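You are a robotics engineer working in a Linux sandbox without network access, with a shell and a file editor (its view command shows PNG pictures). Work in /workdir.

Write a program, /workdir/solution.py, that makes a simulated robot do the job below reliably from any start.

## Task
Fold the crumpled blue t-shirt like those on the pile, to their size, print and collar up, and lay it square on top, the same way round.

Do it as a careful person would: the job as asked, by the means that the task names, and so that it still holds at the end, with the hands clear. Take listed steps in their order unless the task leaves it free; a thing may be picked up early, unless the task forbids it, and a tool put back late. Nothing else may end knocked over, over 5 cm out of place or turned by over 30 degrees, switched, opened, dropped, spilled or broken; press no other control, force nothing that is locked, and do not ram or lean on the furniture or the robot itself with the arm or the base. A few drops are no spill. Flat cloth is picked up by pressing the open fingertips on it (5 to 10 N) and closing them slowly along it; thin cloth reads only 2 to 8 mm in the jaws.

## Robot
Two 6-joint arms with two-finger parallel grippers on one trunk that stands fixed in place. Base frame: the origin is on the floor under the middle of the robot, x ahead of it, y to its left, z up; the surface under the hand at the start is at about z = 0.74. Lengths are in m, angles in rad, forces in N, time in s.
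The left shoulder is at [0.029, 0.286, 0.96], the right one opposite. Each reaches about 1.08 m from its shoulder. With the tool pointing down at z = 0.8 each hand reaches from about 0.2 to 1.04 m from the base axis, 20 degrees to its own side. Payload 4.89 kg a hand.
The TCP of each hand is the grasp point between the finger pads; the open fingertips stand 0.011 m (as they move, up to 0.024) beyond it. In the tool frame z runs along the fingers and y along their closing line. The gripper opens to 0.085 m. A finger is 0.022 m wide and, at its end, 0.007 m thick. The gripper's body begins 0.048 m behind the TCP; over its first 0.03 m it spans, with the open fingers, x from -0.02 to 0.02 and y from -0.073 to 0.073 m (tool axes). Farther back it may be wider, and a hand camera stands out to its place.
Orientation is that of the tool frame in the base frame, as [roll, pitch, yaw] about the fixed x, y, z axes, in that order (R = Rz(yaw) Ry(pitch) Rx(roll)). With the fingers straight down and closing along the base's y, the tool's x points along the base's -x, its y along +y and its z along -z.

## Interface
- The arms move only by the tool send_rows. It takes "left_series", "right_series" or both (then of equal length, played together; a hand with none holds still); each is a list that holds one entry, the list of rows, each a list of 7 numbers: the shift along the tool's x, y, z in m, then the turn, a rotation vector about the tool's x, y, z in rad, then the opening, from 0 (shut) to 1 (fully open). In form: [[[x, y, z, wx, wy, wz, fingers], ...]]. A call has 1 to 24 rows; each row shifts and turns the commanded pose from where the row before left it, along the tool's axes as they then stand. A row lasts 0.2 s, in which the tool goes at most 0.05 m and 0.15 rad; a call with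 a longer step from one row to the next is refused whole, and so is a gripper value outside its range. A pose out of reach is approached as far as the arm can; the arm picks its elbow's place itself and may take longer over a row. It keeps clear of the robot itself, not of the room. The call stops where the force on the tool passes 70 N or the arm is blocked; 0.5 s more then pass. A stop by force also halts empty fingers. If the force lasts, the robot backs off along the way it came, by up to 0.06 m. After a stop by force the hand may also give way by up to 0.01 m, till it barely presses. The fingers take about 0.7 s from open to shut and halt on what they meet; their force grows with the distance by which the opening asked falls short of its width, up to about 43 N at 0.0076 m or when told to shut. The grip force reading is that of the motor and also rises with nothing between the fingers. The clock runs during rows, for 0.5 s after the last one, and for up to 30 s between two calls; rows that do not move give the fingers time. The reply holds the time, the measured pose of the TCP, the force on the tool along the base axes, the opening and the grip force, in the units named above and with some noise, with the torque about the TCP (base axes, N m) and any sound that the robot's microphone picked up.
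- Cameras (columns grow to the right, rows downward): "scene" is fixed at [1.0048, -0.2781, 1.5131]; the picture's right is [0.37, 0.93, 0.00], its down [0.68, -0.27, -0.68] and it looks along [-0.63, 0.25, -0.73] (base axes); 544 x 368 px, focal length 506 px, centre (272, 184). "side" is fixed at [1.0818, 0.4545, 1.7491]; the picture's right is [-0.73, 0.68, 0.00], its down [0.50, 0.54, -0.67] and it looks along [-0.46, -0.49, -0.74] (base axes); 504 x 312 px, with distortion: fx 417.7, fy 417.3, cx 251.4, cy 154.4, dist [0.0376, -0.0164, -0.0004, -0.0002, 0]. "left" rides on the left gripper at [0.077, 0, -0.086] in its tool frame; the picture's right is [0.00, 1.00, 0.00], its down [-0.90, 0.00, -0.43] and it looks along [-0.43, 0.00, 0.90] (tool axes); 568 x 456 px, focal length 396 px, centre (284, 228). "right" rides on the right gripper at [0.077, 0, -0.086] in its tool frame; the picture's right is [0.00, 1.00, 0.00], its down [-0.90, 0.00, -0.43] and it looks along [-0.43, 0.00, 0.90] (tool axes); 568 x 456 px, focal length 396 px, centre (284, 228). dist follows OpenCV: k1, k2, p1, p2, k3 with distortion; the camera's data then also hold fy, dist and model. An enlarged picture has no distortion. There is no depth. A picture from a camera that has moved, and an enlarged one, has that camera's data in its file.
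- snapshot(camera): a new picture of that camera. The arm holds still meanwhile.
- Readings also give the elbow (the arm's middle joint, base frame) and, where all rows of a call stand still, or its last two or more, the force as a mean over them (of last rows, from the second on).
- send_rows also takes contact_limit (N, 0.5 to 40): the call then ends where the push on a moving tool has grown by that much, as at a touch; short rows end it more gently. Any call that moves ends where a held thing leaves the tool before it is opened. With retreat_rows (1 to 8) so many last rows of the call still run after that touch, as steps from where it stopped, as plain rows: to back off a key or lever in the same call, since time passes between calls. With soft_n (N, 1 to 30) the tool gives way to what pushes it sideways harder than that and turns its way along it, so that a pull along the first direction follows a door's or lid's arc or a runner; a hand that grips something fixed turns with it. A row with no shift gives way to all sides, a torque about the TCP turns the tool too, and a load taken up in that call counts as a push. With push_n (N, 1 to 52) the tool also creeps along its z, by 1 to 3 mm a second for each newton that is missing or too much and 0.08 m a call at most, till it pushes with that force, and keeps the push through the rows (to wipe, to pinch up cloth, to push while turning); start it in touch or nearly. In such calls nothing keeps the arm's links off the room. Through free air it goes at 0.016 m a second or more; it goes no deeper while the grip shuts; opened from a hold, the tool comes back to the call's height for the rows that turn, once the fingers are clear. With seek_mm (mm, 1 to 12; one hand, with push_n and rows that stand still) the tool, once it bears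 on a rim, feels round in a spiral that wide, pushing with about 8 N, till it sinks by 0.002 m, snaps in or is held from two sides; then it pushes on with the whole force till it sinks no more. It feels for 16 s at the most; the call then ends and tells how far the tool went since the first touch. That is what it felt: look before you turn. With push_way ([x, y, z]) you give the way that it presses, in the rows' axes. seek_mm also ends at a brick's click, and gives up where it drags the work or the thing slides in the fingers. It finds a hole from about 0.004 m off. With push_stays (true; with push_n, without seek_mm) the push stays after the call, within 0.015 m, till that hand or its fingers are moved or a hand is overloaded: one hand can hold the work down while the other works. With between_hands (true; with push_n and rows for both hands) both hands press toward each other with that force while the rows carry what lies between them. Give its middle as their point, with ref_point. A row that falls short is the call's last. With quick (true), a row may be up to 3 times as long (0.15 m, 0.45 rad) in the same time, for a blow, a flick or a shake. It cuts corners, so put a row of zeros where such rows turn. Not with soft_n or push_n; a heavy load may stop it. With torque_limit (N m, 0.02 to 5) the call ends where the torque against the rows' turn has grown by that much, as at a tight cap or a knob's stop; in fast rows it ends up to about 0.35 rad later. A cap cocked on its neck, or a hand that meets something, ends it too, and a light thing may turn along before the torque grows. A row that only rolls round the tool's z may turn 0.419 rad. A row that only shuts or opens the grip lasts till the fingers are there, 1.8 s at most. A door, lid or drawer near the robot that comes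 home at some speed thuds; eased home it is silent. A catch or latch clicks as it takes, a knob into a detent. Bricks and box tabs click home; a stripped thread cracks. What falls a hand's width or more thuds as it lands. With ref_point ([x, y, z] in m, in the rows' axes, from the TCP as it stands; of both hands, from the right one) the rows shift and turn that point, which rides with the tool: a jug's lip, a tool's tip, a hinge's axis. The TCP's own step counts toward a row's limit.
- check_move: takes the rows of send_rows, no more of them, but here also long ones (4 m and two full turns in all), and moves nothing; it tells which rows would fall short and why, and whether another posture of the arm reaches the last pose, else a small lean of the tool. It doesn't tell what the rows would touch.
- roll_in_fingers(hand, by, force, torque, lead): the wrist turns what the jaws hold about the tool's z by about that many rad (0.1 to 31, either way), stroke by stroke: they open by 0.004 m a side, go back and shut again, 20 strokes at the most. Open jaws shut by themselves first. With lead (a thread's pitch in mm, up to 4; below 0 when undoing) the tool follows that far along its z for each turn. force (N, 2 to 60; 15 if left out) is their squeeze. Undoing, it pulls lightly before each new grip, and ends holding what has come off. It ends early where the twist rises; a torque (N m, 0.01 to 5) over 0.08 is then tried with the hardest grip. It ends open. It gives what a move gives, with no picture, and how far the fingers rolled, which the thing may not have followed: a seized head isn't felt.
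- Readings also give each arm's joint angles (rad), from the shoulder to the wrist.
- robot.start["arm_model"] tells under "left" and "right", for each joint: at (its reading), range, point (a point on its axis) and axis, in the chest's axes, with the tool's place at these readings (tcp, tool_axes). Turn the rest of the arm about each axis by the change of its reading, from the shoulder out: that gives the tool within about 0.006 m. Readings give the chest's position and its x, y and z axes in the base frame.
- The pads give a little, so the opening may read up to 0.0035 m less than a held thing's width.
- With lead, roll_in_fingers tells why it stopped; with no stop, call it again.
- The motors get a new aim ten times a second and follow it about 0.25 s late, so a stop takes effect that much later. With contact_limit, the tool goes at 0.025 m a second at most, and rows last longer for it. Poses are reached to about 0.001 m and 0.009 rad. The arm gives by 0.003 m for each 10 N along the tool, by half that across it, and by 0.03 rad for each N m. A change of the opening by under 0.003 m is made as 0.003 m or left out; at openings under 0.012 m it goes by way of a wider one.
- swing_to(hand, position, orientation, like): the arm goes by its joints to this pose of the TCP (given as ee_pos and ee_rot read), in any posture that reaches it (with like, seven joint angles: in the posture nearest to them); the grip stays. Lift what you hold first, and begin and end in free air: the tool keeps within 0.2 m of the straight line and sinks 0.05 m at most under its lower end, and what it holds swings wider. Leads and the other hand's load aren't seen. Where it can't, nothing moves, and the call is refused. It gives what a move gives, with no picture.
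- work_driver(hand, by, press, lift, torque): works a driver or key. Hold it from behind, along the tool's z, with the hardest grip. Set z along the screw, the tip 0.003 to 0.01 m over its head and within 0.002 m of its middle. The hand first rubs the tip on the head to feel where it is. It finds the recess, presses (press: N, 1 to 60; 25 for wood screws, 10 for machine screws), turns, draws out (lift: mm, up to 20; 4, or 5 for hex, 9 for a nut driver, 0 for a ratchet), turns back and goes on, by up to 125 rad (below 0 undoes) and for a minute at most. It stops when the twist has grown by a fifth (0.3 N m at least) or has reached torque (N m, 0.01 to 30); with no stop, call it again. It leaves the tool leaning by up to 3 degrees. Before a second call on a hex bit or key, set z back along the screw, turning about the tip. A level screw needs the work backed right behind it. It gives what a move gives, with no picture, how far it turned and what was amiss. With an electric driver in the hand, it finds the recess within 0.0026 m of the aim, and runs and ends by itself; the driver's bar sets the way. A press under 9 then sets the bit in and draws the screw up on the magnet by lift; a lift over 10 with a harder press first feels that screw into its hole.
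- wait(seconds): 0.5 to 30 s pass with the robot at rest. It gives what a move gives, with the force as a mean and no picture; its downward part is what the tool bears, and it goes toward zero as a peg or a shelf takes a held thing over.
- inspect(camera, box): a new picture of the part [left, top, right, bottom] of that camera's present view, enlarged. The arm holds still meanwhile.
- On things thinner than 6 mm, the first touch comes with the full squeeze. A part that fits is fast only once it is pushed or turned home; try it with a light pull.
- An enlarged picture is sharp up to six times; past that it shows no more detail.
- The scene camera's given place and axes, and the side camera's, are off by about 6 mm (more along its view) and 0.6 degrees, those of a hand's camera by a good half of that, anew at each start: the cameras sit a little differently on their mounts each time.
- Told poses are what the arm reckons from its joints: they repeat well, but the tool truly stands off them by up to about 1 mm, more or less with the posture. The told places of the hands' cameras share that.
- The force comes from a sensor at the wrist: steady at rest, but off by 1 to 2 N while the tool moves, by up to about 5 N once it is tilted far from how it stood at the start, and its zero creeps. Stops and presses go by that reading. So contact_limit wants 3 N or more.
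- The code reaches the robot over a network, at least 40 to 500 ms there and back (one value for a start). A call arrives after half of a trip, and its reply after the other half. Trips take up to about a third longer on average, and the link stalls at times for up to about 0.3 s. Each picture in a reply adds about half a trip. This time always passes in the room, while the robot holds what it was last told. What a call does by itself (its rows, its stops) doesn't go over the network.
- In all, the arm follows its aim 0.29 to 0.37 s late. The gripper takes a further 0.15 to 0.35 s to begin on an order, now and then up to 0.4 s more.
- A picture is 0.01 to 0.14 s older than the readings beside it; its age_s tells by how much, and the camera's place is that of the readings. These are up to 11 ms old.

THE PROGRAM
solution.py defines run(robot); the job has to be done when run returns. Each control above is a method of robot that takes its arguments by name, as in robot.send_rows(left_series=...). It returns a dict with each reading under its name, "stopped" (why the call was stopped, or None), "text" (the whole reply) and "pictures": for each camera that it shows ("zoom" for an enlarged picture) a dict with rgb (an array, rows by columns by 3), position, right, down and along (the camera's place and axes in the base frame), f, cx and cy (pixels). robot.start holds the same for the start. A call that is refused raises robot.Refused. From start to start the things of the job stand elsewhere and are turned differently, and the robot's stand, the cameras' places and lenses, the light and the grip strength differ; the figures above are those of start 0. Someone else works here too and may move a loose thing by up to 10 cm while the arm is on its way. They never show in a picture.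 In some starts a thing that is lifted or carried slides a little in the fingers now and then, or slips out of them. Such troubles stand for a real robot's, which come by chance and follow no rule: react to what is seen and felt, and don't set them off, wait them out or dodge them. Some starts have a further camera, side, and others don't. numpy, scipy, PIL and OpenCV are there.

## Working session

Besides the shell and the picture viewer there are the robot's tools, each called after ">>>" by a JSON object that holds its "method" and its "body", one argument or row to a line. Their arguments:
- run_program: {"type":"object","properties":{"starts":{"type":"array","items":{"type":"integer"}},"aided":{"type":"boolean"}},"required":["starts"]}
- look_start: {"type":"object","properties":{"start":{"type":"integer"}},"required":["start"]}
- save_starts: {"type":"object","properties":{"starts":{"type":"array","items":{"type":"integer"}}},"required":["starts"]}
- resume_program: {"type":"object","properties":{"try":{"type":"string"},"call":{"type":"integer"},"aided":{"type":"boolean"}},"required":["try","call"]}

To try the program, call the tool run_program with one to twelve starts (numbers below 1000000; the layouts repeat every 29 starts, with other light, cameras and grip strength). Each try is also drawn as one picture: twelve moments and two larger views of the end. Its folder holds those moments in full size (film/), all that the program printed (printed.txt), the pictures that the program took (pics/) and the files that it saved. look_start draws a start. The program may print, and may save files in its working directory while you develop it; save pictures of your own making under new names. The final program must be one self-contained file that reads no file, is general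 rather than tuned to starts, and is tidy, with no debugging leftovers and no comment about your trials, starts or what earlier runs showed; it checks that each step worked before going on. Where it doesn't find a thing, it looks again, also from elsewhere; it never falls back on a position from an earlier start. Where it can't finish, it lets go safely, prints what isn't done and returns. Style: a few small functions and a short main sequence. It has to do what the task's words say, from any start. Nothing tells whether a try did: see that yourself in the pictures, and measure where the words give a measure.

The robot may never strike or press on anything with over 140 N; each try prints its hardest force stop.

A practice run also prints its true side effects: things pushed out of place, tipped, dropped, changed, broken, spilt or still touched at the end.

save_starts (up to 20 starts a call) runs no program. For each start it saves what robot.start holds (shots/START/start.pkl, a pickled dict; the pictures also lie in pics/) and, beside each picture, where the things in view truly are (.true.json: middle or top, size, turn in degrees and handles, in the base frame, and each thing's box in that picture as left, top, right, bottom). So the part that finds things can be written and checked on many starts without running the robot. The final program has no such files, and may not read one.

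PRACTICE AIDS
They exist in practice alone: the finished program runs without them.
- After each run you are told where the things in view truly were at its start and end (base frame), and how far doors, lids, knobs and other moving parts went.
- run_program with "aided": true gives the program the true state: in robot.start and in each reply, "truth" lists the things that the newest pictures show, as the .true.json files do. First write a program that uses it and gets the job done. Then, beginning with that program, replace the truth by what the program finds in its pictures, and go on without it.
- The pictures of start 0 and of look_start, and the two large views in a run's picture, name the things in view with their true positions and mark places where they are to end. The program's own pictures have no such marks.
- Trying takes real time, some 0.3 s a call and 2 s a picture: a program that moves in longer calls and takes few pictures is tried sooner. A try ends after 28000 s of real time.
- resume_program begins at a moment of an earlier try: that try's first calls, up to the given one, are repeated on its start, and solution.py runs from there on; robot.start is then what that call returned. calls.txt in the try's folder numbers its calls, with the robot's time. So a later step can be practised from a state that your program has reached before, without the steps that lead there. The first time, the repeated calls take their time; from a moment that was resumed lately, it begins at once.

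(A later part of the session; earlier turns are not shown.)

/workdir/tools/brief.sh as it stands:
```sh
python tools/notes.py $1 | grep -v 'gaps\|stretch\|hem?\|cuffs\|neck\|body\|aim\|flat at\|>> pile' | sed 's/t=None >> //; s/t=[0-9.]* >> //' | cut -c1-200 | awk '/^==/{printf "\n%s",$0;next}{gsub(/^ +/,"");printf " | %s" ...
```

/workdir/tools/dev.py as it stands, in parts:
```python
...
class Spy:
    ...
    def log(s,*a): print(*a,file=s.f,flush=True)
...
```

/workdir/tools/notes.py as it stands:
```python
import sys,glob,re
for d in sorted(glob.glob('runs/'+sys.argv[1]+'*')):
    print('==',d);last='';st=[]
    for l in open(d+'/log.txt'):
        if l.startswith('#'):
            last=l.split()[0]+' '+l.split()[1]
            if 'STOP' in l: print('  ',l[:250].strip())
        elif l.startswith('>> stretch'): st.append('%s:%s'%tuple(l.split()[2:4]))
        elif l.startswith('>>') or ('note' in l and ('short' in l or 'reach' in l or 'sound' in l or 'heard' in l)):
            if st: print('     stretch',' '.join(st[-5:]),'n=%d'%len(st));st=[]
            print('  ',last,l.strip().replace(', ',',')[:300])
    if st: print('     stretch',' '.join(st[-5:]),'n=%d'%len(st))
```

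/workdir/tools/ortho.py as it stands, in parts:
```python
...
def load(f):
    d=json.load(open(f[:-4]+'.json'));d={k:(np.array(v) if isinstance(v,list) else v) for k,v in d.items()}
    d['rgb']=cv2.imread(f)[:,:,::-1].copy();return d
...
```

```bash
cd /workdir; sh tools/brief.sh 036
```

```text
== runs/036_start65 | >> layout 33181 {'snap': 0,'tilt': 0.14} | #7 site [0.67,0.04] 0.0 0.921 0.023000000044703484 | #55 misfit 0.0 0.0 | #70 hem out 0.065 | #84 hem out 0.022 | #86 catch 5.2 | #91 strip 0.476 0.209 0.219 0.2 -1.546 | #102 packet 0.238 0.216 0.226 0.931 | #102 neat [0.0,0.0,0.01,0.008] 0.897 0.907 55.66 [-0.041,0.005] | #102 stand [0.0,0.0] | #104 packet 0.238 0.216 0.226 0.931 | #104 neat [-0.0,-0.0,0.01,0.008] 0.897 0.902 55.76 [-0.041,0.005] | #111 neat [0.003,0.017,0.012,0.01] 0.853 0.897 55.86 [-0.034,0.003] | #111 SETBACK the shirt does not lie square on the pile | #193 misfit 15.36 0.0 | #206 misfit 0.0 0.0 | #221 hem out 0.044 | #223 catch 4.3 | #235 hem out 0.07 | #242 strip 0.477 0.209 0.221 0.2 -1.631 | #244 t=558.3 real=11/2813 send_rows [10] {'push_n': 7} STOP:stopped in row 9 (left hand): the force on the tool passed its limit at 70 N (the readings are from after the stop); the commanded pose i | #244 SETBACK stopped in row 9 (left hand): the force on the tool passed its limit at 70 N (the readings are from after the stop); the commanded pose is now the measured one | #260 site [0.67,0.04] -0.0 0.921 0.023000000044703484 | #319 misfit 0.0 0.0 | #334 hem out 0.07 | #348 hem out 0.069 | #355 strip 0.476 0.21 0.217 0.201 -0.602 | #366 packet 0.235 0.214 0.219 0.942 | #366 neat [-0.002,-0.002,0.006,0.004] 0.929 0.876 53.08 [-0.031,-0.003] | #366 stand [0.0,0.0] | #368 packet 0.237 0.214 0.219 0.933 | #368 neat [-0.001,-0.001,0.006,0.004] 0.921 0.881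 52.98 [-0.032,-0.003] | #375 neat [0.002,0.006,0.009,0.008] 0.886 0.888 55.96 [-0.023,-0.002]
== runs/036_start66 | >> layout 33039 {'snap': 0,'tilt': 0.14} | #7 site [0.76,0.09] -0.0 1.024 0.019999999552965164 | #43 misfit 0.0 0.0 | #58 hem out 0.06 | #72 hem out 0.085 | #79 strip 0.491 0.207 0.222 0.196 -1.482 | #82 t=180.2 real=17/853 send_rows [24]  STOP:stopped in row 3 (right hand): the force on the tool passed its limit at 82 N (the readings are from after the stop); the commanded pose is now the meas | #82 SETBACK stopped in row 3 (right hand): the force on the tool passed its limit at 82 N (the readings are from after the stop); the commanded pose is now the measured one | #98 site [0.76,0.09] -0.0 1.024 0.019999999552965164 | #103 MISS | #115 MISS | #142 SETBACK neither the hem nor both sleeves show | #153 site [0.76,0.09] 0.0 1.024 0.019999999552965164 | #200 SETBACK neither the hem nor both sleeves show
== runs/036_start67 | >> layout 31550 {'snap': 0,'tilt': 0.08} | #7 site [0.71,0.0] -0.0 0.942 0.019999999552965164 | #43 misfit 0.0 0.0 | #58 hem out 0.057 | #72 hem out 0.065 | #79 strip 0.485 0.202 0.213 0.197 -1.102 | #82 SETBACK the cloth slipped out of the left hand | #97 site [0.71,0.0] -0.0 0.942 0.019999999552965164 | #113 t=255.1 real=23/1394 send_rows [10]  STOP:stopped in row 10 (left hand): the arm was blocked; the commanded pose is now the measured one L [0.4683, 0.6626, 1.0722] F[-0.2, 0.4, 0.2] gap 0.04 0 | #113 SETBACK stopped in row 10 (left hand): the arm was blocked; the commanded pose is now the measured one | #127 site [0.71,0.0] -0.0 0.942 0.019999999552965164 | #137 t=305.0 note right hand out of reach,approached as far as the arm can: row 10 (row 10: the arm would meet the other arm; short by 0.022 m and 0.035 rad) / hardest press of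 base,trunk or arm so | #137 SETBACK the right hand fell short | #138 t=306.0 note left hand out of reach,approached as far as the arm can: row 1 (row 1: the arm would meet the other arm; short by 0.035 m and 0.0 rad) / hardest press of base,trunk or arm so far:
== runs/036_start68 | >> layout 35905 {'snap': 0,'tilt': 0.14} | #7 site [0.62,0.14] 0.251 0.927 0.020999999716877937 | #30 slant 0.318 -0.035 0.075 | #57 misfit 0.0 0.0 | #72 hem out 0.064 | #86 hem out 0.041 | #88 catch 4.9 | #93 strip 0.483 0.213 0.221 0.203 0.731 | #105 packet 0.241 0.217 0.226 0.919 | #105 neat [0.001,0.001,0.009,0.009] 0.891 0.917 57.5 [-0.037,0.004] | #105 stand [0.0,0.0] | #107 packet 0.241 0.216 0.226 0.919 | #107 neat [0.001,0.001,0.008,0.009] 0.89 0.913 57.22 [-0.037,0.004] | #115 neat [0.001,0.004,0.015,0.013] 0.898 0.89 58.4 [-0.035,0.002]
== runs/036_start69 | >> layout 31969 {'snap': 0,'tilt': 0.14} | #7 site [0.67,0.09] 0.0 0.944 0.026000000536441803 | #58 misfit 0.0 0.0 | #73 hem out 0.066 | #87 hem out 0.017 | #89 catch 6.1 | #94 strip 0.478 0.203 0.214 0.193 -2.148 | #105 packet 0.236 0.213 0.223 0.922 | #105 neat [-0.002,-0.002,0.006,0.009] 0.887 0.923 53.94 [-0.03,0.004] | #105 stand [0.0,0.0] | #107 packet 0.238 0.213 0.223 0.917 | #107 neat [-0.001,-0.001,0.007,0.009] 0.879 0.908 54.06 [-0.031,0.004] | #115 neat [0.001,0.014,0.019,0.02] 0.842 0.905 58.62 [-0.02,0.003] | #115 SETBACK the shirt does not lie square on the pile | #169 slant 0.326 -0.001 0.009 | #184 misfit 7.48 0.0 | #184 SETBACK the shirt lies face up | #195 site [0.67,0.09] -0.0 0.944 0.026000000536441803 | #256 misfit 0.0 0.0 | #271 hem out 0.06 | #285 hem out 0.015 | #287 catch 6.1 | #292 strip 0.485 0.211 0.219 0.199 -0.316 | #303 packet 0.238 0.213 0.222 0.926 | #303 neat [-0.001,-0.001,0.009,0.006] 0.891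 0.873 54.28 [-0.04,-0.001] | #303 stand [0.0,0.0] | #305 packet 0.236 0.212 0.222 0.931 | #305 neat [-0.002,-0.002,0.009,0.006] 0.895 0.871 54.22 [-0.039,-0.0] | #313 neat [0.002,0.016,0.013,0.018] 0.862 0.892 57.54 [-0.031,0.002]
== runs/036_start70 | >> layout 35849 {'snap': 0,'tilt': 0.14} | #7 site [0.6,0.12] 0.0 0.899 0.05400000140070915 | #29 slant 0.322 -0.004 0.073 | #57 misfit 0.0 0.0 | #72 hem out 0.061 | #86 hem out 0.069 | #93 strip 0.485 0.192 0.205 0.189 0.711 | #105 packet 0.231 0.195 0.204 0.948 | #105 neat [-0.003,-0.003,-0.002,-0.002] 0.91 0.884 54.64 [-0.028,0.006] | #105 stand [0.0,0.0] | #107 packet 0.232 0.195 0.204 0.94 | #107 neat [-0.003,-0.003,-0.003,-0.002] 0.911 0.876 54.58 [-0.029,0.006] | #115 neat [0.003,0.015,0.003,-0.001] 0.904 0.911 57.6 [-0.02,0.003]
== runs/036_start71 | >> layout 32782 {'snap': 0,'tilt': 0.08} | #7 site [0.6,0.05] -0.0 0.863 0.05400000140070915 | #44 misfit 0.0 0.0 | #59 hem out 0.016 | #61 catch 4.3 | #73 hem out 0.032 | #75 catch 5.2 | #80 strip 0.484 0.212 0.225 0.196 2.724 | #91 packet 0.246 0.22 0.229 0.911 | #91 neat [0.003,0.003,0.01,0.011] 0.88 0.822 52.4 [-0.037,0.0] | #91 stand [0.0,0.0] | #93 packet 0.244 0.221 0.229 0.914 | #93 neat [0.002,0.002,0.01,0.011] 0.884 0.813 52.4 [-0.036,0.0] | #101 neat [0.002,0.018,0.012,0.02] 0.859 0.884 58.32 [-0.036,0.001] | #101 SETBACK the shirt does not lie square on the pile | #127 MISS | #159 slant 0.318 -0.001 0.006 | #174 misfit 0.0 0.0 | #174 SETBACK the shirt lies face up | #185 site [0.6,0.05] 0.415 0.865 0.05400000140070915 | #244 misfit 0.0 0.0 | #259 hem out 0.058 | #273 hem out 0.078 | #280 strip 0.472 0.205 0.212 0.188 3.712 | #291 packet 0.244 0.205 0.218 0.902 | #291 neat [0.002,0.002,0.003,0.007] 0.879 0.872 53.62 [-0.047,0.01] | #291 stand [0.0,0.0] | #293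 packet 0.243 0.205 0.218 0.903 | #293 neat [0.002,0.002,0.003,0.007] 0.878 0.88 53.64 [-0.047,0.01] | #301 neat [0.002,0.012,0.018,0.008] 0.871 0.892 54.06 [-0.039,0.012] | #301 SETBACK the shirt does not lie square on the pile
== runs/036_start72 | >> layout 37505 {'snap': 0,'tilt': 0.14} | #7 site [0.67,0.26] -0.0 1.036 0.019999999552965164 | #42 misfit 41.64 0.0 | #56 misfit 36.0 0.0 | #69 misfit 6.72 0.0 | #84 hem out 0.061 | #98 hem out 0.086 | #105 strip 0.456 0.194 0.205 0.182 -1.959 | #105 SETBACK the sides are not folded straight | #116 site [0.68,0.26] 0.0 1.044 0.020999999716877937 | #132 t=289.3 note right hand out of reach,approached as far as the arm can: row 9 (row 9: joint 3 at its end (1 is at the shoulder); short by 0.037 m and 0.017 rad) | #132 SETBACK the right hand fell short | #146 site [0.67,0.27] 0.0 1.042 0.019999999552965164 | #162 t=352.1 note right hand out of reach,approached as far as the arm can: row 9 (row 9: joint 3 at its end (1 is at the shoulder); short by 0.038 m and 0.017 rad) | #162 SETBACK the right hand fell short
== runs/036_start73 | >> layout 35711 {'snap': 0,'tilt': 0.14} | #7 site [0.65,0.21] -0.0 0.991 0.02500000037252903 | #57 misfit 0.0 0.0 | #72 hem out 0.059 | #86 hem out 0.072 | #93 strip 0.483 0.204 0.213 0.194 -3.129 | #105 packet 0.253 0.209 0.215 0.893 | #105 neat [0.008,0.008,0.004,0.004] 0.873 0.758 55.22 [-0.029,-0.003] | #105 SETBACK the shirt is not folded neatly | #116 site [0.65,0.21] 0.0 0.991 0.026000000536441803 | #132 t=273.7 note right hand out of reach,approached as far as the arm can: row 10 (row 10: joint 3 at its end (1 is at the shoulder); short by 0.015 m and 0.017 rad) | #178 misfit 0.0 0.0 | #193 hem out 0.041 | #195 catch 3.6 | #207 hem out 0.066 | #214 strip 0.492 0.205 0.218 0.199 -0.043 | #226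 packet 0.25 0.212 0.222 0.93 | #226 neat [0.006,0.006,0.007,0.009] 0.889 0.844 54.22 [-0.028,0.008] | #226 stand [0.0,0.0] | #228 packet 0.25 0.212 0.222 0.93 | #228 neat [0.006,0.006,0.007,0.009] 0.889 0.843 54.18 [-0.028,0.008] | #236 neat [0.003,0.011,0.011,0.01] 0.913 0.866 54.5 [-0.018,0.008]
== runs/036_start74 | >> layout 32513 {'snap': 0,'tilt': 0.14} | #7 site [0.59,0.11] -0.0 0.885 0.06400000303983688 | #28 slant 0.337 0.043 0.14 | #57 misfit 0.04 0.0 | #72 hem out 0.066 | #86 hem out 0.068 | #93 strip 0.485 0.196 0.203 0.189 -1.693 | #95 t=219.3 real=20/1229 send_rows [10] {'push_n': 7} STOP:stopped in row 9 (right hand): the force on the tool passed its limit at 70 N (the readings are from after the stop); the commanded pose i | #95 SETBACK stopped in row 9 (right hand): the force on the tool passed its limit at 70 N (the readings are from after the stop); the commanded pose is now the measured one | #111 site [0.59,0.11] 0.181 0.886 0.06400000303983688 | #143 slant 0.324 0.016 0.024 | #157 slant 0.334 0.013 0.031 | #171 slant 0.313 0.003 0.018 | #217 SETBACK the shirt does not lie flat | #228 site [0.59,0.1] -0.0 0.88 0.0560000017285347 | #233 MISS | #309 slant 0.34 -0.028 0.05 | #340 slant 0.331 -0.027 0.014 | #352 SETBACK the shirt does not lie flat
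== runs/036_start76 | >> layout 33520 {'snap': 0,'tilt': 0.08} | #7 site [0.67,0.13] -0.0 0.964 0.019999999552965164 | #56 misfit 0.0 0.12 | #71 hem out 0.071 | #85 hem out 0.05 | #92 strip 0.496 0.212 0.219 0.201 -1.711 | #95 SETBACK the cloth slipped out of the left hand | #110 site [0.67,0.13] -0.0 0.964 0.02199999988079071 | #170 misfit 0.0 0.0 | #185 hem out 0.066 | #199 hem out 0.029 | #201 catch 4.7 | #206 strip 0.494 0.212 0.221 0.201 2.229 | #218 packet 0.24 0.21 0.217 0.928 | #218 neat [-0.001,-0.001,0.005,0.003] 0.905 0.893 50.6 [-0.036,0.002] | #218 stand [0.0,0.0] | #220 packet 0.242 0.21 0.217 0.92 | #220 neat [0.0,0.0,0.005,0.003] 0.901 0.887 50.62 [-0.037,0.002] | #228 neat [0.001,0.015,0.015,0.012] 0.882 0.843 54.6 [-0.028,0.005]
== runs/036_start77 | >> layout 25405 {'snap': 0,'tilt': 0.14} | #7 site [0.61,0.0] -0.0 0.85 0.06199999898672104 | #19 SETBACK the cloth slipped out of the right hand | #21 t=43.1 real=26/221 send_rows [22]  STOP:stopped in row 12 (right hand): the held thing left the tool; the commanded pose is now the measured one L [0.6075, 0.001, 1.3011] F[0.0, -0.3, -0.4] gap | #33 site [0.61,0.0] -0.0 0.85 0.06199999898672104 | #49 t=100.3 real=17/488 send_rows [10]  STOP:stopped in row 9 (left hand): the arm was blocked (forearm on something outside); the commanded pose is now the measured one L [0.4714, 0.5953, 1.0695]  | #49 SETBACK stopped in row 9 (left hand): the arm was blocked (forearm on something outside); the commanded pose is now the measured one | #63 site [0.61,0.0] 0.0 0.85 0.06199999898672104 | #79 t=162.0 real=52/873 send_rows [10]  STOP:stopped in row 9 (left hand): the arm was blocked (forearm on something outside); the commanded pose is now the measured one L [0.472, 0.596, 1.0699] F[ | #79 SETBACK stopped in row 9 (left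 hand): the arm was blocked (forearm on something outside); the commanded pose is now the measured one
```

```bash
cd /workdir && for x in "65 24[345]" "74 9[456]" "66 8[0123]" "67 8[012]" "76 9[345]"; do set -- $x; echo == $1; grep -A2 "^#$2 " runs/036_start$1/log.txt | grep -v '^--' | cut -c1-520; done
```

```text
== 65
#243 t=556.0 real=6/2803 send_rows [17]   L [0.4534, 0.1197, 0.7748] F[-0.5, 0.2, 0.4] gap 0.0472 0.0 | R [0.4491, -0.0283, 0.775] F[0.3, 0.4, 0.4] gap 0.048 0.1
#244 t=558.3 real=11/2813 send_rows [10] {'push_n': 7} STOP:stopped in row 9 (left hand): the force on the tool passed its limit at 70 N (the readings are from after the stop); the commanded pose is now the measured one L [0.463, 0.119, 0.766] F[-1.1, -0.5, 2.1] gap 0.0155 0.1 | R [0.4583, -0.0283, 0.7675] F[2.1, -0.2, 7.4] gap 0.0041 23.4
      note stops so far: 1, the hardest at 70 N / stopped in row 9 (left hand): the force on the tool passed its limit at 70 N (the readings are from after the stop); the commanded pose is now the measured one
>> SETBACK stopped in row 9 (left hand): the force on the tool passed its limit at 70 N (the readings are from after the stop); the commanded pose is now the measured one
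#245 t=561.0 real=16/2829 send_rows [1]   R [0.4592, -0.0283, 0.7688] F[-0.1, 0.1, -0.3] gap 0.0396 0.1
      note stops so far: 1, the hardest at 70 N
#246 t=563.7 real=17/2847 send_rows [10]   L [0.4967, 0.1079, 1.1628] F[-0.3, 0.4, -1.5] gap 0.002 23.4
== 74
#94 t=216.8 real=8/1209 send_rows [16]   L [0.3681, 0.1998, 0.7761] F[-0.8, 0.3, 0.6] gap 0.0479 0.1 | R [0.3687, 0.0516, 0.7757] F[-0.1, 0.3, -0.8] gap 0.0479 0.0
#95 t=219.3 real=20/1229 send_rows [10] {'push_n': 7} STOP:stopped in row 9 (right hand): the force on the tool passed its limit at 70 N (the readings are from after the stop); the commanded pose is now the measured one L [0.3773, 0.2, 0.7669] F[-0.9, -1.1, 1.5] gap 0.0176 2.7 | R [0.3795, 0.0514, 0.7668] F[1.3, 0.6, 3.7] gap 0.0108 3.1
      note stops so far: 1, the hardest at 70 N / stopped in row 9 (right hand): the force on the tool passed its limit at 70 N (the readings are from after the stop); the commanded pose is now the measured one
>> SETBACK stopped in row 9 (right hand): the force on the tool passed its limit at 70 N (the readings are from after the stop); the commanded pose is now the measured one
#96 t=221.1 real=14/1243 send_rows [1]   R [0.3786, 0.0515, 0.7658] F[-0.1, 0.2, -0.4] gap 0.0403 0.0
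      note stops so far: 1, the hardest at 70 N
#97 t=224.1 real=21/1264 send_rows [10]   L [0.4108, 0.1861, 1.1621] F[-0.8, 0.6, -0.2] gap 0.0 2.4
== 66
#80 t=175.7 real=7/807 send_rows [16]   L [0.5194, 0.1728, 0.7749] F[0.9, -0.1, -0.9] gap 0.0476 0.1 | R [0.5273, 0.0249, 0.7745] F[0.5, -0.3, 0.4] gap 0.0472 0.0
#81 t=179.1 real=28/836 send_rows [10] {'push_n': 7}  L [0.5268, 0.1731, 0.7609] F[-54.4, 2.2, 6.2] gap 0.0394 37.3 | R [0.5309, 0.0258, 0.7607] F[-59.3, -0.5, 2.3] gap 0.048 35.4
>> gaps [39.4, 48.0]
#82 t=180.2 real=17/853 send_rows [24]  STOP:stopped in row 3 (right hand): the force on the tool passed its limit at 82 N (the readings are from after the stop); the commanded pose is now the measured one L [0.5299, 0.1724, 0.7674] F[0.9, 0.3, 6.2] gap 0.002 38.9 | R [0.5211, 0.0255, 0.7631] F[-32.8, -3.0, 14.9] gap 0.0254 23.7
      note stops so far: 1, the hardest at 82 N / stopped in row 3 (right hand): the force on the tool passed its limit at 82 N (the readings are from after the stop); the commanded pose is now the measured one
>> SETBACK stopped in row 3 (right hand): the force on the tool passed its limit at 82 N (the readings are from after the stop); the commanded pose is now the measured one
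#83 t=182.6 real=56/909 send_rows [1]   R [0.5297, 0.0258, 0.7661] F[-0.8, -0.1, 3.9] gap 0.041 0.2
      note stops so far: 1, the hardest at 82 N
#84 t=185.3 real=90/999 send_rows [10]   L [0.5654, 0.161, 1.1596] F[0.0, 0.0, -0.9] gap 0.002 39.0
== 67
#80 t=178.4 real=14/813 send_rows [17]   L [0.4819, 0.0733, 0.7737] F[0.1, 0.1, 0.5] gap 0.0481 0.2 | R [0.4843, -0.0723, 0.775] F[0.1, 0.8, 2.1] gap 0.0468 0.1
#81 t=182.1 real=69/882 send_rows [10] {'push_n': 7}  L [0.4907, 0.0733, 0.759] F[-44.5, -1.0, 0.5] gap 0.0625 21.6 | R [0.5093, -0.0724, 0.7676] F[-0.8, -0.4, 8.2] gap 0.0043 9.4
>> gaps [62.5, 4.3]
#82 t=187.8 real=115/997 send_rows [24]   L [0.9267, 0.0726, 0.8139] F[0.1, -0.3, -0.1] gap 0.0 18.3 | R [0.9096, -0.0783, 0.7845] F[-0.4, 0.4, 0.9] gap 0.0032 24.7
>> SETBACK the cloth slipped out of the left hand
#83 t=190.4 real=25/1022 send_rows [9]   R [0.8727, -0.0692, 1.1657] F[0.6, 0.8, 0.1] gap 0.0032 24.9
== 76
#93 t=234.8 real=10/1201 send_rows [15]   L [0.428, 0.2019, 0.7741] F[-0.3, 0.6, -0.2] gap 0.0481 0.0 | R [0.4318, 0.0552, 0.7736] F[0.0, 0.6, 1.0] gap 0.0492 0.1
#94 t=238.5 real=30/1231 send_rows [10] {'push_n': 7}  L [0.4396, 0.2017, 0.7594] F[-36.5, 0.7, -2.6] gap 0.0612 17.5 | R [0.4568, 0.0547, 0.7673] F[-2.1, 0.3, 6.2] gap 0.0025 19.6
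>> gaps [61.2, 2.5]
#95 t=244.4 real=50/1281 send_rows [24]   L [0.8822, 0.1871, 0.8078] F[0.3, 0.5, 0.3] gap 0.0 16.1 | R [0.864, 0.0401, 0.7897] F[-0.5, 0.6, 0.8] gap 0.0025 19.4
>> SETBACK the cloth slipped out of the left hand
#96 t=247.2 real=24/1305 send_rows [9]   R [0.8278, 0.0494, 1.1657] F[0.4, -0.1, 0.1] gap 0.0025 19.6
```

```bash
cd /workdir && for d in runs/03[1-6]_*; do grep -A12 '>> strip' $d/log.txt | grep -A1 "push_n" | grep -v '^--' | grep '^#' | sed 's/real=[0-9/]* send_rows//; s/{.*}//' | cut -c1-200 | sed "s|^|${d#runs/} $(head -1 $d/log.txt | grep -o "tilt.*") |"; done
```

```text
031_start29  #103 t=221.2  [7]   L [0.4563, 0.2108, 0.7677] F[-0.8, 0.5, 6.7] gap 0.0022 40.9 | R [0.4553, 0.0529, 0.769] F[-0.6, 0.0, 4.5] gap 0.0037 40.7
031_start29  #104 t=None real=3/777 snapshot    
031_start34  #84 t=147.5  [7]   L [0.5066, 0.1971, 0.7673] F[-3.2, -0.5, 7.7] gap 0.004 33.9 | R [0.5132, 0.0403, 0.7679] F[-0.6, 0.1, 4.8] gap 0.0052 24.4
031_start34  #85 t=None real=2/502 snapshot    
031_start40  #104 t=201.1  [7]   L [0.4553, 0.1523, 0.7673] F[1.5, -0.7, 7.5] gap 0.004 28.7 | R [0.4574, -0.0006, 0.7675] F[-0.7, -0.7, 1.1] gap 0.0029 28.7
031_start40  #105 t=None real=4/710 snapshot    
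031_start48  #89 t=156.7  [7]   L [0.3904, 0.0823, 0.7668] F[-0.4, -0.1, 3.9] gap 0.0012 41.5 | R [0.3989, -0.0738, 0.7669] F[-0.2, 0.0, 8.4] gap 0.0024 41.9
031_start48  #90 t=None real=1/532 snapshot    
031_start56  #103 t=211.9  [7]   L [0.4492, 0.091, 0.7683] F[-0.4, 0.5, 3.5] gap 0.0044 9.9 | R [0.4473, -0.0654, 0.7672] F[0.5, 0.5, 3.0] gap 0.0039 36.7
031_start56  #104 t=None real=3/764 snapshot    
032_start30  #108 t=237.5  [7]   L [0.5503, 0.2532, 0.766] F[-1.4, 0.8, 5.1] gap 0.0019 24.2 | R [0.5428, 0.1011, 0.7681] F[-0.6, -0.6, 3.6] gap 0.0029 24.5
032_start30  #109 t=None real=2/732 snapshot    
032_start31  #103 t=188.3  [7]   L [0.3681, 0.2078, 0.7668] F[-1.4, 0.0, 8.2] gap 0.004 9.7 | R [0.3732, 0.051, 0.7675] F[0.2, -0.6, 3.0] gap 0.0088 2.1
032_start31  #104 t=None real=1/581 snapshot    
032_start33  #94 t=183.5  [7]   L [0.4633, 0.1011, 0.7681] F[0.2, -0.1, 2.1] gap 0.0024 34.5 | R [0.4639, -0.0544, 0.7671] F[0.2, -0.3, 1.8] gap 0.0024 34.6
032_start33  #95 t=None real=2/523 snapshot    
032_start36  #107 t=207.3  [7]   L [0.4631, 0.1298, 0.7677] F[-2.3, -0.3, 10.7] gap 0.0032 33.7 | R [0.458, -0.0256, 0.7684] F[-1.2, 0.1, 6.0] gap 0.0032 33.9
032_start36  #108 t=None real=2/663 snapshot    
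032_start37  #104 t=205.6  [7]   L [0.5483, 0.2106, 0.7706] F[-0.8, 0.2, 1.8] gap 0.0025 42.8 | R [0.5471, 0.0558, 0.7685] F[0.4, 0.1, 3.1] gap 0.004 42.8
032_start37  #105 t=None real=1/647 snapshot    
033_start38  #84 t=190.5  [7]   L [0.5159, 0.0788, 0.7684] F[1.7, -1.6, 9.1] gap 0.0045 11.8 | R [0.5167, -0.0792, 0.7673] F[1.4, 0.0, 3.1] gap 0.0029 32.9
033_start39  #82 t=186.8  [7]   L [0.4296, 0.2441, 0.7732] F[-0.4, 0.0, 3.2] gap 0.0025 26.0 | R [0.4283, 0.0891, 0.7663] F[0.8, 0.6, 7.2] gap 0.0055 9.1
033_start41  #84 t=174.7  [7]   L [0.4171, 0.1909, 0.7695] F[-0.1, -0.5, 2.4] gap 0.0025 22.9 | R [0.4294, 0.0361, 0.768] F[-0.3, 0.3, 4.0] gap 0.0043 22.8
033_start42  #82 t=182.7  [7]   L [0.4064, 0.1482, 0.7678] F[-2.3, 0.7, 8.2] gap 0.0025 28.5 | R [0.4075, -0.0074, 0.7668] F[-1.2, 0.3, 5.5] gap 0.0032 28.9
033_start43  #118 t=262.4  [7]   L [0.4794, 0.3793, 0.7671] F[-0.3, 1.1, 3.0] gap 0.0031 42.0 | R [0.4682, 0.2211, 0.7669] F[0.4, -0.5, 4.0] gap 0.0023 34.5
033_start44  #84 t=178.2  [7]   L [0.3598, 0.2611, 0.7879] F[-1.1, 0.1, 0.3] gap 0.0 15.9 | R [0.3615, 0.1044, 0.7675] F[0.2, -0.4, 4.9] gap 0.0047 12.3
033_start44  #89 t=192.7  [7]   L [0.3578, 0.2535, 0.7809] F[-0.9, -0.1, -0.2] gap 0.0 15.7 | R [0.3784, 0.0971, 0.7669] F[0.2, -0.5, 1.0] gap 0.0039 20.0
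033_start45  #95 t=185.0  [7]   L [0.3946, 0.1927, 0.7663] F[-0.9, 0.5, 5.2] gap 0.0 33.6 | R [0.3952, 0.0374, 0.7679] F[-0.2, 0.7, 2.6] gap 0.0035 42.0
033_start45  #100 t=198.7  [7]   L [0.4091, 0.1876, 0.7673] F[0.1, 0.7, 6.2] gap 0.0035 41.8 | R [0.4082, 0.0332, 0.7675] F[-0.2, 0.3, 2.5] gap 0.0035 41.5
033_start46  #92 t=184.2  [7]   L [0.3862, 0.0796, 0.767] F[-0.9, -1.2, 8.0] gap 0.0048 6.8 | R [0.3944, -0.0767, 0.7692] F[-0.5, 0.9, 1.7] gap 0.0029 7.5
033_start47  #94 t=230.6  [7]   L [0.454, 0.2207, 0.7676] F[-1.5, 0.0, 6.7] gap 0.0028 38.9 | R [0.458, 0.0643, 0.7662] F[-1.8, 0.3, 6.5] gap 0.0024 38.6
033_start49  #94 t=206.6  [7]   L [0.4871, 0.2115, 0.7662] F[-2.0, 0.4, 7.4] gap 0.0019 35.0 | R [0.4935, 0.055, 0.7721] F[-1.8, 0.4, 3.2] gap 0.0038 35.2
033_start50  #94 t=195.1  [7]   L [0.3699, 0.1799, 0.7664] F[-1.0, 0.3, 7.6] gap 0.0 22.4 | R [0.3698, 0.025, 0.7679] F[-0.5, -0.3, 1.8] gap 0.0036 26.9
033_start50  #99 t=209.2  [7]   L [0.3392, 0.2045, 0.7684] F[-1.7, 0.0, 6.3] gap 0.0021 27.0 | R [0.349, 0.0472, 0.7671] F[0.2, 0.0, 4.2] gap 0.004 27.0
033_start52  #84 t=169.4  [7]   L [0.5426, 0.0875, 0.7673] F[-0.1, -0.7, 2.6] gap 0.0029 21.9 | R [0.5392, -0.0704, 0.7678] F[0.1, 0.3, 5.0] gap 0.0039 20.7
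035_start53  #94 t=205.3  [7]   L [0.4077, 0.2141, 0.767] F[-0.8, -0.9, 4.9] gap 0.0021 27.6 | R [0.4079, 0.0637, 0.7675] F[0.9, -0.8, 3.2] gap 0.0036 27.6
035_start54  #94 t=192.7  [7]   L [0.383, 0.1442, 0.7662] F[0.0, 0.5, 3.8] gap 0.0 34.7 | R [0.3822, -0.0045, 0.7672] F[-0.4, -1.0, 2.4] gap 0.0033 44.1
035_start54  #99 t=205.8  [7]   L [0.3816, 0.1449, 0.7659] F[0.3, 0.4, 5.6] gap 0.0 5.2 | R [0.3962, -0.006, 0.7674] F[-1.7, -1.2, 3.9] gap 0.0069 4.7
035_start55  #94 t=207.3  [7]   L [0.5684, 0.1018, 0.7673] F[0.6, -1.9, 3.2] gap 0.0023 27.3 | R [0.5714, -0.0459, 0.7718] F[-0.6, -0.5, 3.5] gap 0.0036 27.6
035_start57  #97 t=243.2  [7]   L [0.4465, 0.2444, 0.7656] F[0.2, 0.3, 4.9] gap 0.0013 6.7 | R [0.4611, 0.095, 0.7675] F[-1.6, 0.5, 4.6] gap 0.0023 27.0
035_start58  #94 t=239.5  [7]   L [0.4905, 0.1837, 0.7653] F[0.0, -0.3, 6.0] gap 0.0019 33.8 | R [0.4891, 0.036, 0.7648] F[-0.6, 0.5, 5.9] gap 0.0027 33.5
035_start58  #201 t=498.5  [7]   L [0.4827, 0.164, 0.7666] F[0.2, -0.4, 7.7] gap 0.0034 34.1 | R [0.4753, 0.0132, 0.766] F[0.6, 0.7, 7.7] gap 0.0042 34.4
035_start60  #92 t=187.7  [7]   L [0.4079, 0.2336, 0.7668] F[-2.4, 0.8, 8.2] gap 0.002 29.3 | R [0.4045, 0.0846, 0.7672] F[-0.1, 0.6, 1.2] gap 0.0031 9.1
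035_start62  #96 t=211.3  [7]   L [0.458, 0.076, 0.7658] F[-1.3, 0.5, 6.0] gap 0.0019 35.9 | R [0.4633, -0.0736, 0.7669] F[-1.0, 0.6, 2.9] gap 0.0027 35.5
035_start64  #82 t=195.7  [7]   L [0.5661, 0.0657, 0.7657] F[0.7, -2.1, 7.7] gap 0.0029 34.6 | R [0.5789, -0.0839, 0.7679] F[-2.1, 0.2, 6.0] gap 0.0032 34.9
035_start75  #92 t=200.9  [7]   L [0.3651, 0.0785, 0.7668] F[-1.6, -0.3, 2.4] gap 0.0 33.0 | R [0.3685, -0.0705, 0.7716] F[0.1, -0.3, 1.5] gap 0.0 29.4
035_start75  #97 t=215.0  [7]   L [0.3551, 0.0771, 0.7668] F[-1.4, -0.2, 0.7] gap 0.0016 43.9 | R [0.3662, -0.0711, 0.7714] F[-0.2, 0.0, 1.2] gap 0.0 35.1
035_start75  #102 t=229.7  [7]   L [0.3672, 0.0807, 0.766] F[-1.7, 0.7, 3.1] gap 0.0024 43.6 | R [0.3661, -0.0673, 0.7708] F[0.6, 0.2, 1.3] gap 0.0 35.8
036_start65 tilt': 0.14} #93 t=216.1  [10]   L [0.4749, 0.1278, 0.7669] F[-1.4, -0.9, 6.5] gap 0.0024 23.8 | R [0.4741, -0.019, 0.7664] F[0.0, -0.1, 5.0] gap 0.0032 18.8
036_start65 tilt': 0.14} #244 t=558.3  [10]  STOP:stopped in row 9 (left hand): the force on the tool passed its limit at 70 N (the readings are from after the stop); the commanded pose is now the measured one L [0.463, 0.119
036_start65 tilt': 0.14} #357 t=810.1  [10]   L [0.471, 0.1167, 0.7668] F[0.8, 0.0, 5.8] gap 0.0032 23.9 | R [0.4658, -0.0293, 0.7667] F[1.2, 0.6, 6.2] gap 0.0041 23.7
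036_start66 tilt': 0.14} #81 t=179.1  [10]   L [0.5268, 0.1731, 0.7609] F[-54.4, 2.2, 6.2] gap 0.0394 37.3 | R [0.5309, 0.0258, 0.7607] F[-59.3, -0.5, 2.3] gap 0.048 35.4
036_start67 tilt': 0.08} #81 t=182.1  [10]   L [0.4907, 0.0733, 0.759] F[-44.5, -1.0, 0.5] gap 0.0625 21.6 | R [0.5093, -0.0724, 0.7676] F[-0.8, -0.4, 8.2] gap 0.0043 9.4
036_start68 tilt': 0.14} #95 t=235.2  [10]   L [0.4182, 0.2318, 0.7668] F[-1.0, -1.2, 4.1] gap 0.0024 28.9 | R [0.4234, 0.0816, 0.7667] F[1.1, 0.9, 5.8] gap 0.0027 29.0
036_start69 tilt': 0.14} #96 t=238.4  [10]   L [0.4739, 0.1787, 0.7676] F[2.0, -1.0, 5.5] gap 0.0029 35.6 | R [0.47, 0.0314, 0.7668] F[-1.8, 1.6, 6.2] gap 0.0032 35.7
036_start69 tilt': 0.14} #294 t=723.3  [10]   L [0.4749, 0.1693, 0.7669] F[-0.3, -0.3, 3.7] gap 0.0019 35.7 | R [0.4715, 0.0211, 0.7669] F[0.2, 0.6, 7.1] gap 0.0032 36.0
036_start70 tilt': 0.14} #95 t=201.6  [10]   L [0.3906, 0.1982, 0.7675] F[-0.6, -0.8, 5.2] gap 0.0036 40.0 | R [0.4012, 0.0499, 0.767] F[-0.2, 0.7, 7.7] gap 0.004 10.8
036_start71 tilt': 0.08} #82 t=196.2  [10]   L [0.4082, 0.1077, 0.7675] F[-0.7, -0.9, 5.4] gap 0.004 10.1 | R [0.4083, -0.0403, 0.7672] F[-2.4, 1.4, 9.7] gap 0.002 43.2
036_start71 tilt': 0.08} #282 t=647.1  [10]   L [0.4103, 0.1136, 0.7669] F[-1.5, -0.5, 11.7] gap 0.0036 23.8 | R [0.4159, -0.0333, 0.767] F[0.1, 0.0, 6.5] gap 0.0023 43.0
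036_start73 tilt': 0.14} #95 t=198.5  [10]   L [0.4458, 0.3103, 0.7671] F[-1.6, -0.6, 4.9] gap 0.002 41.0 | R [0.4502, 0.162, 0.767] F[1.2, 0.9, 7.4] gap 0.0048 11.5
036_start73 tilt': 0.14} #216 t=455.1  [10]   L [0.4432, 0.2905, 0.7688] F[-0.2, 0.5, 5.3] gap 0.0028 40.6 | R [0.4415, 0.1436, 0.767] F[0.9, 0.1, 5.3] gap 0.0032 40.8
036_start74 tilt': 0.14} #95 t=219.3  [10]  STOP:stopped in row 9 (right hand): the force on the tool passed its limit at 70 N (the readings are from after the stop); the commanded pose is now the measured one L [0.3773, 0.2,
036_start76 tilt': 0.08} #94 t=238.5  [10]   L [0.4396, 0.2017, 0.7594] F[-36.5, 0.7, -2.6] gap 0.0612 17.5 | R [0.4568, 0.0547, 0.7673] F[-2.1, 0.3, 6.2] gap 0.0025 19.6
036_start76 tilt': 0.08} #208 t=541.0  [10]   L [0.4647, 0.2018, 0.7665] F[-1.7, 0.0, 8.0] gap 0.0025 19.9 | R [0.4663, 0.0531, 0.767] F[-2.1, 0.5, 4.6] gap 0.0029 19.6grep: runs/034_start46/log.txt: No such file or directory
head: cannot open 'runs/034_start46/log.txt' for reading: No such file or directory
```

```bash
cd /workdir && grep -c "push_n" runs/0[23]*/log.txt | awk -F: '{s+=$2}END{print s" pinches"}'; grep "STOP" runs/0[23]*/log.txt | grep -i force | sed 's/(the readings.*measured one//; s/real=[0-9/]* send_rows//' | cut -c1-330; python - <<'EOF'
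import pickle
T=pickle.load(open('/workdir/tools/tables.pkl','rb'))
for s in range(29): print(s,T[s]['pile'],round(T[s]['yaw'],2),T[s]['box'].round(2).tolist())
EOF
```

```text
761 pinches
runs/036_start65/log.txt:#244 t=558.3  [10] {'push_n': 7} STOP:stopped in row 9 (left hand): the force on the tool passed its limit at 70 N  L [0.463, 0.119, 0.766] F[-1.1, -0.5, 2.1] gap 0.0155 0.1 | R [0.4583, -0.0283, 0.7675] F[2.1, -0.2, 7.4] gap 0.0041 23.4
runs/036_start66/log.txt:#82 t=180.2  [24]  STOP:stopped in row 3 (right hand): the force on the tool passed its limit at 82 N  L [0.5299, 0.1724, 0.7674] F[0.9, 0.3, 6.2] gap 0.002 38.9 | R [0.5211, 0.0255, 0.7631] F[-32.8, -3.0, 14.9] gap 0.0254 23.7
runs/036_start74/log.txt:#95 t=219.3  [10] {'push_n': 7} STOP:stopped in row 9 (right hand): the force on the tool passed its limit at 70 N  L [0.3773, 0.2, 0.7669] F[-0.9, -1.1, 1.5] gap 0.0176 2.7 | R [0.3795, 0.0514, 0.7668] F[1.3, 0.6, 3.7] gap 0.0108 3.1
0 [0.606, -0.32] -0.05 [[0.4099999964237213, -0.7400000095367432], [1.1100000143051147, -0.7400000095367432], [1.1100000143051147, 0.6499999761581421], [0.4099999964237213, 0.6499999761581421]]
1 [0.811, -0.243] -0.24 [[0.49000000953674316, 0.75], [0.5099999904632568, -0.6700000166893005], [1.2100000381469727, -0.6600000262260437], [1.2000000476837158, 0.7599999904632568]]
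2 [0.537, -0.308] 0.05 [[0.20000000298023224, 0.75], [0.20000000298023224, -0.6499999761581421], [0.9200000166893005, -0.6499999761581421], [0.9200000166893005, 0.75]]
3 [0.678, -0.175] 0.45 [[0.3499999940395355, 0.8999999761581421], [0.3499999940395355, -0.5], [1.059999942779541, -0.5], [1.059999942779541, 0.8999999761581421]]
4 [0.675, -0.423] -0.28 [[0.4099999964237213, -0.75], [1.1200000047683716, -0.75], [1.1200000047683716, 0.6600000262260437], [0.4099999964237213, 0.6600000262260437]]
5 [0.733, -0.302] -0.52 [[0.44999998807907104, 0.699999988079071], [0.46000000834465027, -0.699999988079071], [1.1699999570846558, -0.699999988079071], [1.159999966621399, 0.699999988079071]]
6 [0.839, -0.382] -0.42 [[0.5, 0.6600000262260437], [0.5, -0.75], [1.2100000381469727, -0.75], [1.2100000381469727, 0.6600000262260437]]
7 [0.695, -0.347] 0.51 [[0.4099999964237213, -0.7400000095367432], [1.1100000143051147, -0.7400000095367432], [1.1100000143051147, 0.6499999761581421], [0.4099999964237213, 0.6499999761581421]]
8 [0.733, -0.336] -0.42 [[0.5, 0.75], [0.5, -0.6499999761581421], [1.2000000476837158, -0.6499999761581421], [1.2000000476837158, 0.75]]
9 [0.725, -0.483] 0.49 [[0.44999998807907104, -0.8999999761581421], [1.149999976158142, -0.9100000262260437], [1.159999966621399, 0.5], [0.46000000834465027, 0.5]]
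10 [0.675, -0.277] 0.52 [[0.36000001430511475, 0.8100000023841858], [0.36000001430511475, -0.6000000238418579], [1.0700000524520874, -0.6000000238418579], [1.0700000524520874, 0.8100000023841858]]
11 [0.665, -0.344] -0.19 [[0.4099999964237213, 0.6499999761581421], [0.41999998688697815, -0.75], [1.1200000047683716, -0.75], [1.1100000143051147, 0.6600000262260437]]
12 [0.544, -0.306] 0.21 [[0.30000001192092896, -0.6600000262260437], [1.0199999809265137, -0.6600000262260437], [1.0199999809265137, 0.7400000095367432], [0.30000001192092896, 0.7400000095367432]]
13 [0.548, -0.422] -0.3 [[0.30000001192092896, 0.6499999761581421], [0.3100000023841858, -0.7599999904632568], [1.0099999904632568, -0.75], [1.0, 0.6499999761581421]]
14 [0.67, -0.111] 0.33 [[0.4000000059604645, 0.9599999785423279], [0.4000000059604645, -0.46000000834465027], [1.1200000047683716, -0.46000000834465027], [1.1200000047683716, 0.9599999785423279]]
15 [0.557, -0.24] -0.47 [[0.30000001192092896, -0.6499999761581421], [1.0, -0.6499999761581421], [1.0, 0.75], [0.30000001192092896, 0.75]]
16 [0.53, -0.34] -0.03 [[0.23999999463558197, -0.75], [0.9200000166893005, -0.75], [0.9200000166893005, 0.6600000262260437], [0.23999999463558197, 0.6600000262260437]]
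17 [0.443, -0.481] 0.47 [[0.20999999344348907, -0.8600000143051147], [0.9200000166893005, -0.8600000143051147], [0.9200000166893005, 0.5600000023841858], [0.20999999344348907, 0.5600000023841858]]
18 [0.61, -0.28] -0.1 [[0.4000000059604645, -0.75], [1.100000023841858, -0.75], [1.100000023841858, 0.6499999761581421], [0.4000000059604645, 0.6499999761581421]]
19 [0.587, -0.627] -0.19 [[0.3100000023841858, 0.46000000834465027], [0.3100000023841858, -0.949999988079071], [1.0199999809265137, -0.949999988079071], [1.0199999809265137, 0.46000000834465027]]
20 [0.657, -0.275] -0.02 [[0.4099999964237213, 0.6499999761581421], [0.4099999964237213, -0.75], [1.1100000143051147, -0.75], [1.1100000143051147, 0.6499999761581421]]
21 [0.443, -0.344] 0.02 [[0.25999999046325684, -0.800000011920929], [0.9599999785423279, -0.800000011920929], [0.9599999785423279, 0.6100000143051147], [0.25999999046325684, 0.6100000143051147]]
22 [0.616, -0.104] -0.58 [[0.12999999523162842, -0.12999999523162842], [0.7200000286102295, -0.7200000286102295], [1.7400000095367432, 0.30000001192092896], [1.149999976158142, 0.8899999856948853]]
23 [0.739, -0.418] 0.19 [[0.46000000834465027, -0.800000011920929], [1.159999966621399, -0.800000011920929], [1.159999966621399, 0.6299999952316284], [0.46000000834465027, 0.6299999952316284]]
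24 [0.6, -0.321] -0.03 [[0.30000001192092896, 0.6399999856948853], [0.3100000023841858, -0.7599999904632568], [1.0199999809265137, -0.75], [1.0099999904632568, 0.6499999761581421]]
25 [0.43, -0.389] 0.17 [[0.20999999344348907, -0.7599999904632568], [0.9200000166893005, -0.7599999904632568], [0.9200000166893005, 0.6499999761581421], [0.20999999344348907, 0.6499999761581421]]
26 [0.728, -0.422] -0.3 [[0.5, -0.75], [1.190000057220459, -0.75], [1.190000057220459, 0.6600000262260437], [0.5, 0.6600000262260437]]
27 [0.685, -0.603] 0.35 [[0.3499999940395355, -1.0], [1.059999942779541, -1.0], [1.059999942779541, 0.4000000059604645], [0.3499999940395355, 0.4000000059604645]]
28 [0.617, -0.209] 0.19 [[0.3100000023841858, 0.75], [0.3100000023841858, -0.6600000262260437], [1.0199999809265137, -0.6600000262260437], [1.0099999904632568, 0.75]]
```

```bash
cd /workdir && cat > tools/t12.py <<'EOF'
import glob,re,pickle,numpy as np
T=pickle.load(open('tools/tables.pkl','rb'))
for d in sorted(glob.glob('runs/03[356]_*')):
    s=int(d.split('start')[1]);L=open(d+'/log.txt').read().split('\n');edge=T[s%29]['box'][:,0].min()
    for i,l in enumerate(L):
        if l.startswith('>> site'): site=float(re.findall(r'[-\d.]+',l)[0]);clear=float(l.split()[-1])
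        if l.startswith('>> flat at'): hem=[float(x) for x in re.findall(r'[-\d.]+',l)]
        if l.startswith('>> aim'): aim=l[7:]
        if l.startswith('>> strip'):
            n=next(x for x in L[i:] if x.startswith('#'))
            xs=[float(x) for x in re.findall(r'[LR] \[([-\d.]+),',n)]
            if len(xs)==2 and max(xs)<0.62: print(d[5:],s%29,'site %.2f edge %.3f clear %.3f'%(site,edge,clear),'hem-site %.3f'%((hem[0]+hem[2])/2-site),'len',l.split()[2],'outer-site %.3f'%(min(xs)-0.024-site),'outer-edge %.3f'%(min(xs)-0.024-edge),aim)
EOF
python tools/t12.py
```

```text
033_start38 9 site 0.71 edge 0.448 clear 0.020 hem-site 0.222 len 0.475 outer-site -0.247 outer-edge 0.015 0.003 -0.003
033_start39 10 site 0.61 edge 0.356 clear 0.020 hem-site 0.225 len 0.472 outer-site -0.234 outer-edge 0.020 -0.001 -0.008
033_start41 12 site 0.61 edge 0.300 clear 0.058 hem-site 0.223 len 0.465 outer-site -0.243 outer-edge 0.067 0.003 0.003
033_start42 13 site 0.60 edge 0.296 clear 0.060 hem-site 0.222 len 0.481 outer-site -0.246 outer-edge 0.058 0.003 -0.008
033_start43 14 site 0.67 edge 0.404 clear 0.021 hem-site 0.228 len 0.473 outer-site -0.254 outer-edge 0.012 0.002 -0.003
033_start44 15 site 0.57 edge 0.304 clear 0.026 hem-site 0.223 len 0.482 outer-site -0.261 outer-edge 0.005 0.006 -0.006
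033_start44 15 site 0.57 edge 0.304 clear 0.026 hem-site 0.223 len 0.483 outer-site -0.263 outer-edge 0.003 0.006 -0.006
033_start44 15 site 0.57 edge 0.304 clear 0.026 hem-site 0.223 len 0.48 outer-site -0.255 outer-edge 0.010 0.006 -0.006
033_start45 16 site 0.59 edge 0.244 clear 0.058 hem-site 0.228 len 0.475 outer-site -0.247 outer-edge 0.099 0.005 -0.005
033_start45 16 site 0.59 edge 0.244 clear 0.058 hem-site 0.228 len 0.464 outer-site -0.233 outer-edge 0.113 0.005 -0.005
033_start46 17 site 0.59 edge 0.208 clear 0.064 hem-site 0.230 len 0.478 outer-site -0.256 outer-edge 0.126 -0.0 -0.001
033_start47 18 site 0.66 edge 0.404 clear 0.020 hem-site 0.221 len 0.482 outer-site -0.257 outer-edge -0.001 -0.0 0.001
033_start49 20 site 0.67 edge 0.408 clear 0.026 hem-site 0.231 len 0.473 outer-site -0.235 outer-edge 0.027 0.0 -0.001
033_start50 21 site 0.58 edge 0.260 clear 0.054 hem-site 0.227 len 0.49 outer-site -0.262 outer-edge 0.058 0.007 0.002
033_start50 21 site 0.58 edge 0.260 clear 0.054 hem-site 0.227 len 0.492 outer-site -0.292 outer-edge 0.028 0.007 0.002
033_start52 23 site 0.72 edge 0.456 clear 0.028 hem-site 0.232 len 0.474 outer-site -0.232 outer-edge 0.032 0.002 0.004
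035_start53 24 site 0.61 edge 0.296 clear 0.060 hem-site 0.228 len 0.486 outer-site -0.254 outer-edge 0.060 0.006 -0.001
035_start54 25 site 0.58 edge 0.212 clear 0.054 hem-site 0.235 len 0.48 outer-site -0.249 outer-edge 0.119 -0.002 -0.002
035_start54 25 site 0.58 edge 0.212 clear 0.054 hem-site 0.235 len 0.482 outer-site -0.250 outer-edge 0.118 -0.002 -0.002
035_start55 26 site 0.76 edge 0.500 clear 0.020 hem-site 0.240 len 0.477 outer-site -0.243 outer-edge 0.017 -0.001 0.0
035_start57 28 site 0.64 edge 0.306 clear 0.022 hem-site 0.240 len 0.488 outer-site -0.245 outer-edge 0.089 -0.006 -0.002
035_start58 0 site 0.67 edge 0.408 clear 0.024 hem-site 0.234 len 0.464 outer-site -0.233 outer-edge 0.029 0.001 0.003
035_start58 0 site 0.67 edge 0.408 clear 0.020 hem-site 0.233 len 0.476 outer-site -0.247 outer-edge 0.015 0.001 -0.0
035_start60 2 site 0.61 edge 0.200 clear 0.062 hem-site 0.238 len 0.486 outer-site -0.257 outer-edge 0.153 0.003 -0.005
035_start62 4 site 0.67 edge 0.408 clear 0.026 hem-site 0.230 len 0.481 outer-site -0.265 outer-edge -0.003 0.003 0.005
035_start64 6 site 0.76 edge 0.504 clear 0.026 hem-site 0.235 len 0.48 outer-site -0.247 outer-edge 0.009 -0.002 0.001
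035_start75 17 site 0.58 edge 0.208 clear 0.056 hem-site 0.230 len 0.488 outer-site -0.266 outer-edge 0.106 0.003 -0.001
035_start75 17 site 0.58 edge 0.208 clear 0.056 hem-site 0.230 len 0.492 outer-site -0.276 outer-edge 0.096 0.003 -0.001
035_start75 17 site 0.58 edge 0.208 clear 0.056 hem-site 0.230 len 0.482 outer-site -0.264 outer-edge 0.108 0.003 -0.001
036_start65 7 site 0.67 edge 0.408 clear 0.023 hem-site 0.234 len 0.476 outer-site -0.246 outer-edge 0.016 0.001 0.001
036_start65 7 site 0.67 edge 0.408 clear 0.023 hem-site 0.229 len 0.477 outer-site -0.245 outer-edge 0.017 -0.001 0.0
036_start65 7 site 0.67 edge 0.408 clear 0.023 hem-site 0.227 len 0.476 outer-site -0.255 outer-edge 0.007 0.0 -0.001
036_start66 8 site 0.76 edge 0.500 clear 0.020 hem-site 0.224 len 0.491 outer-site -0.265 outer-edge -0.005 0.011 0.001
036_start67 9 site 0.71 edge 0.448 clear 0.020 hem-site 0.234 len 0.485 outer-site -0.252 outer-edge 0.010 -0.001 -0.005
036_start68 10 site 0.62 edge 0.356 clear 0.021 hem-site 0.232 len 0.483 outer-site -0.251 outer-edge 0.013 0.0 0.0
036_start69 11 site 0.67 edge 0.406 clear 0.026 hem-site 0.233 len 0.478 outer-site -0.250 outer-edge 0.014 -0.001 0.004
036_start69 11 site 0.67 edge 0.406 clear 0.026 hem-site 0.240 len 0.485 outer-site -0.250 outer-edge 0.014 -0.001 -0.0
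036_start70 12 site 0.60 edge 0.300 clear 0.054 hem-site 0.238 len 0.485 outer-site -0.260 outer-edge 0.040 -0.005 -0.005
036_start71 13 site 0.60 edge 0.296 clear 0.054 hem-site 0.235 len 0.484 outer-site -0.241 outer-edge 0.063 -0.003 0.007
036_start71 13 site 0.60 edge 0.296 clear 0.054 hem-site 0.243 len 0.472 outer-site -0.239 outer-edge 0.064 0.001 0.001
036_start73 15 site 0.65 edge 0.304 clear 0.025 hem-site 0.234 len 0.483 outer-site -0.254 outer-edge 0.092 0.003 -0.0
036_start73 15 site 0.65 edge 0.304 clear 0.026 hem-site 0.236 len 0.492 outer-site -0.260 outer-edge 0.086 0.002 0.0
036_start74 16 site 0.59 edge 0.244 clear 0.064 hem-site 0.247 len 0.485 outer-site -0.246 outer-edge 0.100 -0.008 -0.006
036_start76 18 site 0.67 edge 0.404 clear 0.020 hem-site 0.233 len 0.496 outer-site -0.266 outer-edge -0.000 0.005 0.007
036_start76 18 site 0.67 edge 0.404 clear 0.022 hem-site 0.239 len 0.494 outer-site -0.255 outer-edge 0.011 -0.001 -0.002
```

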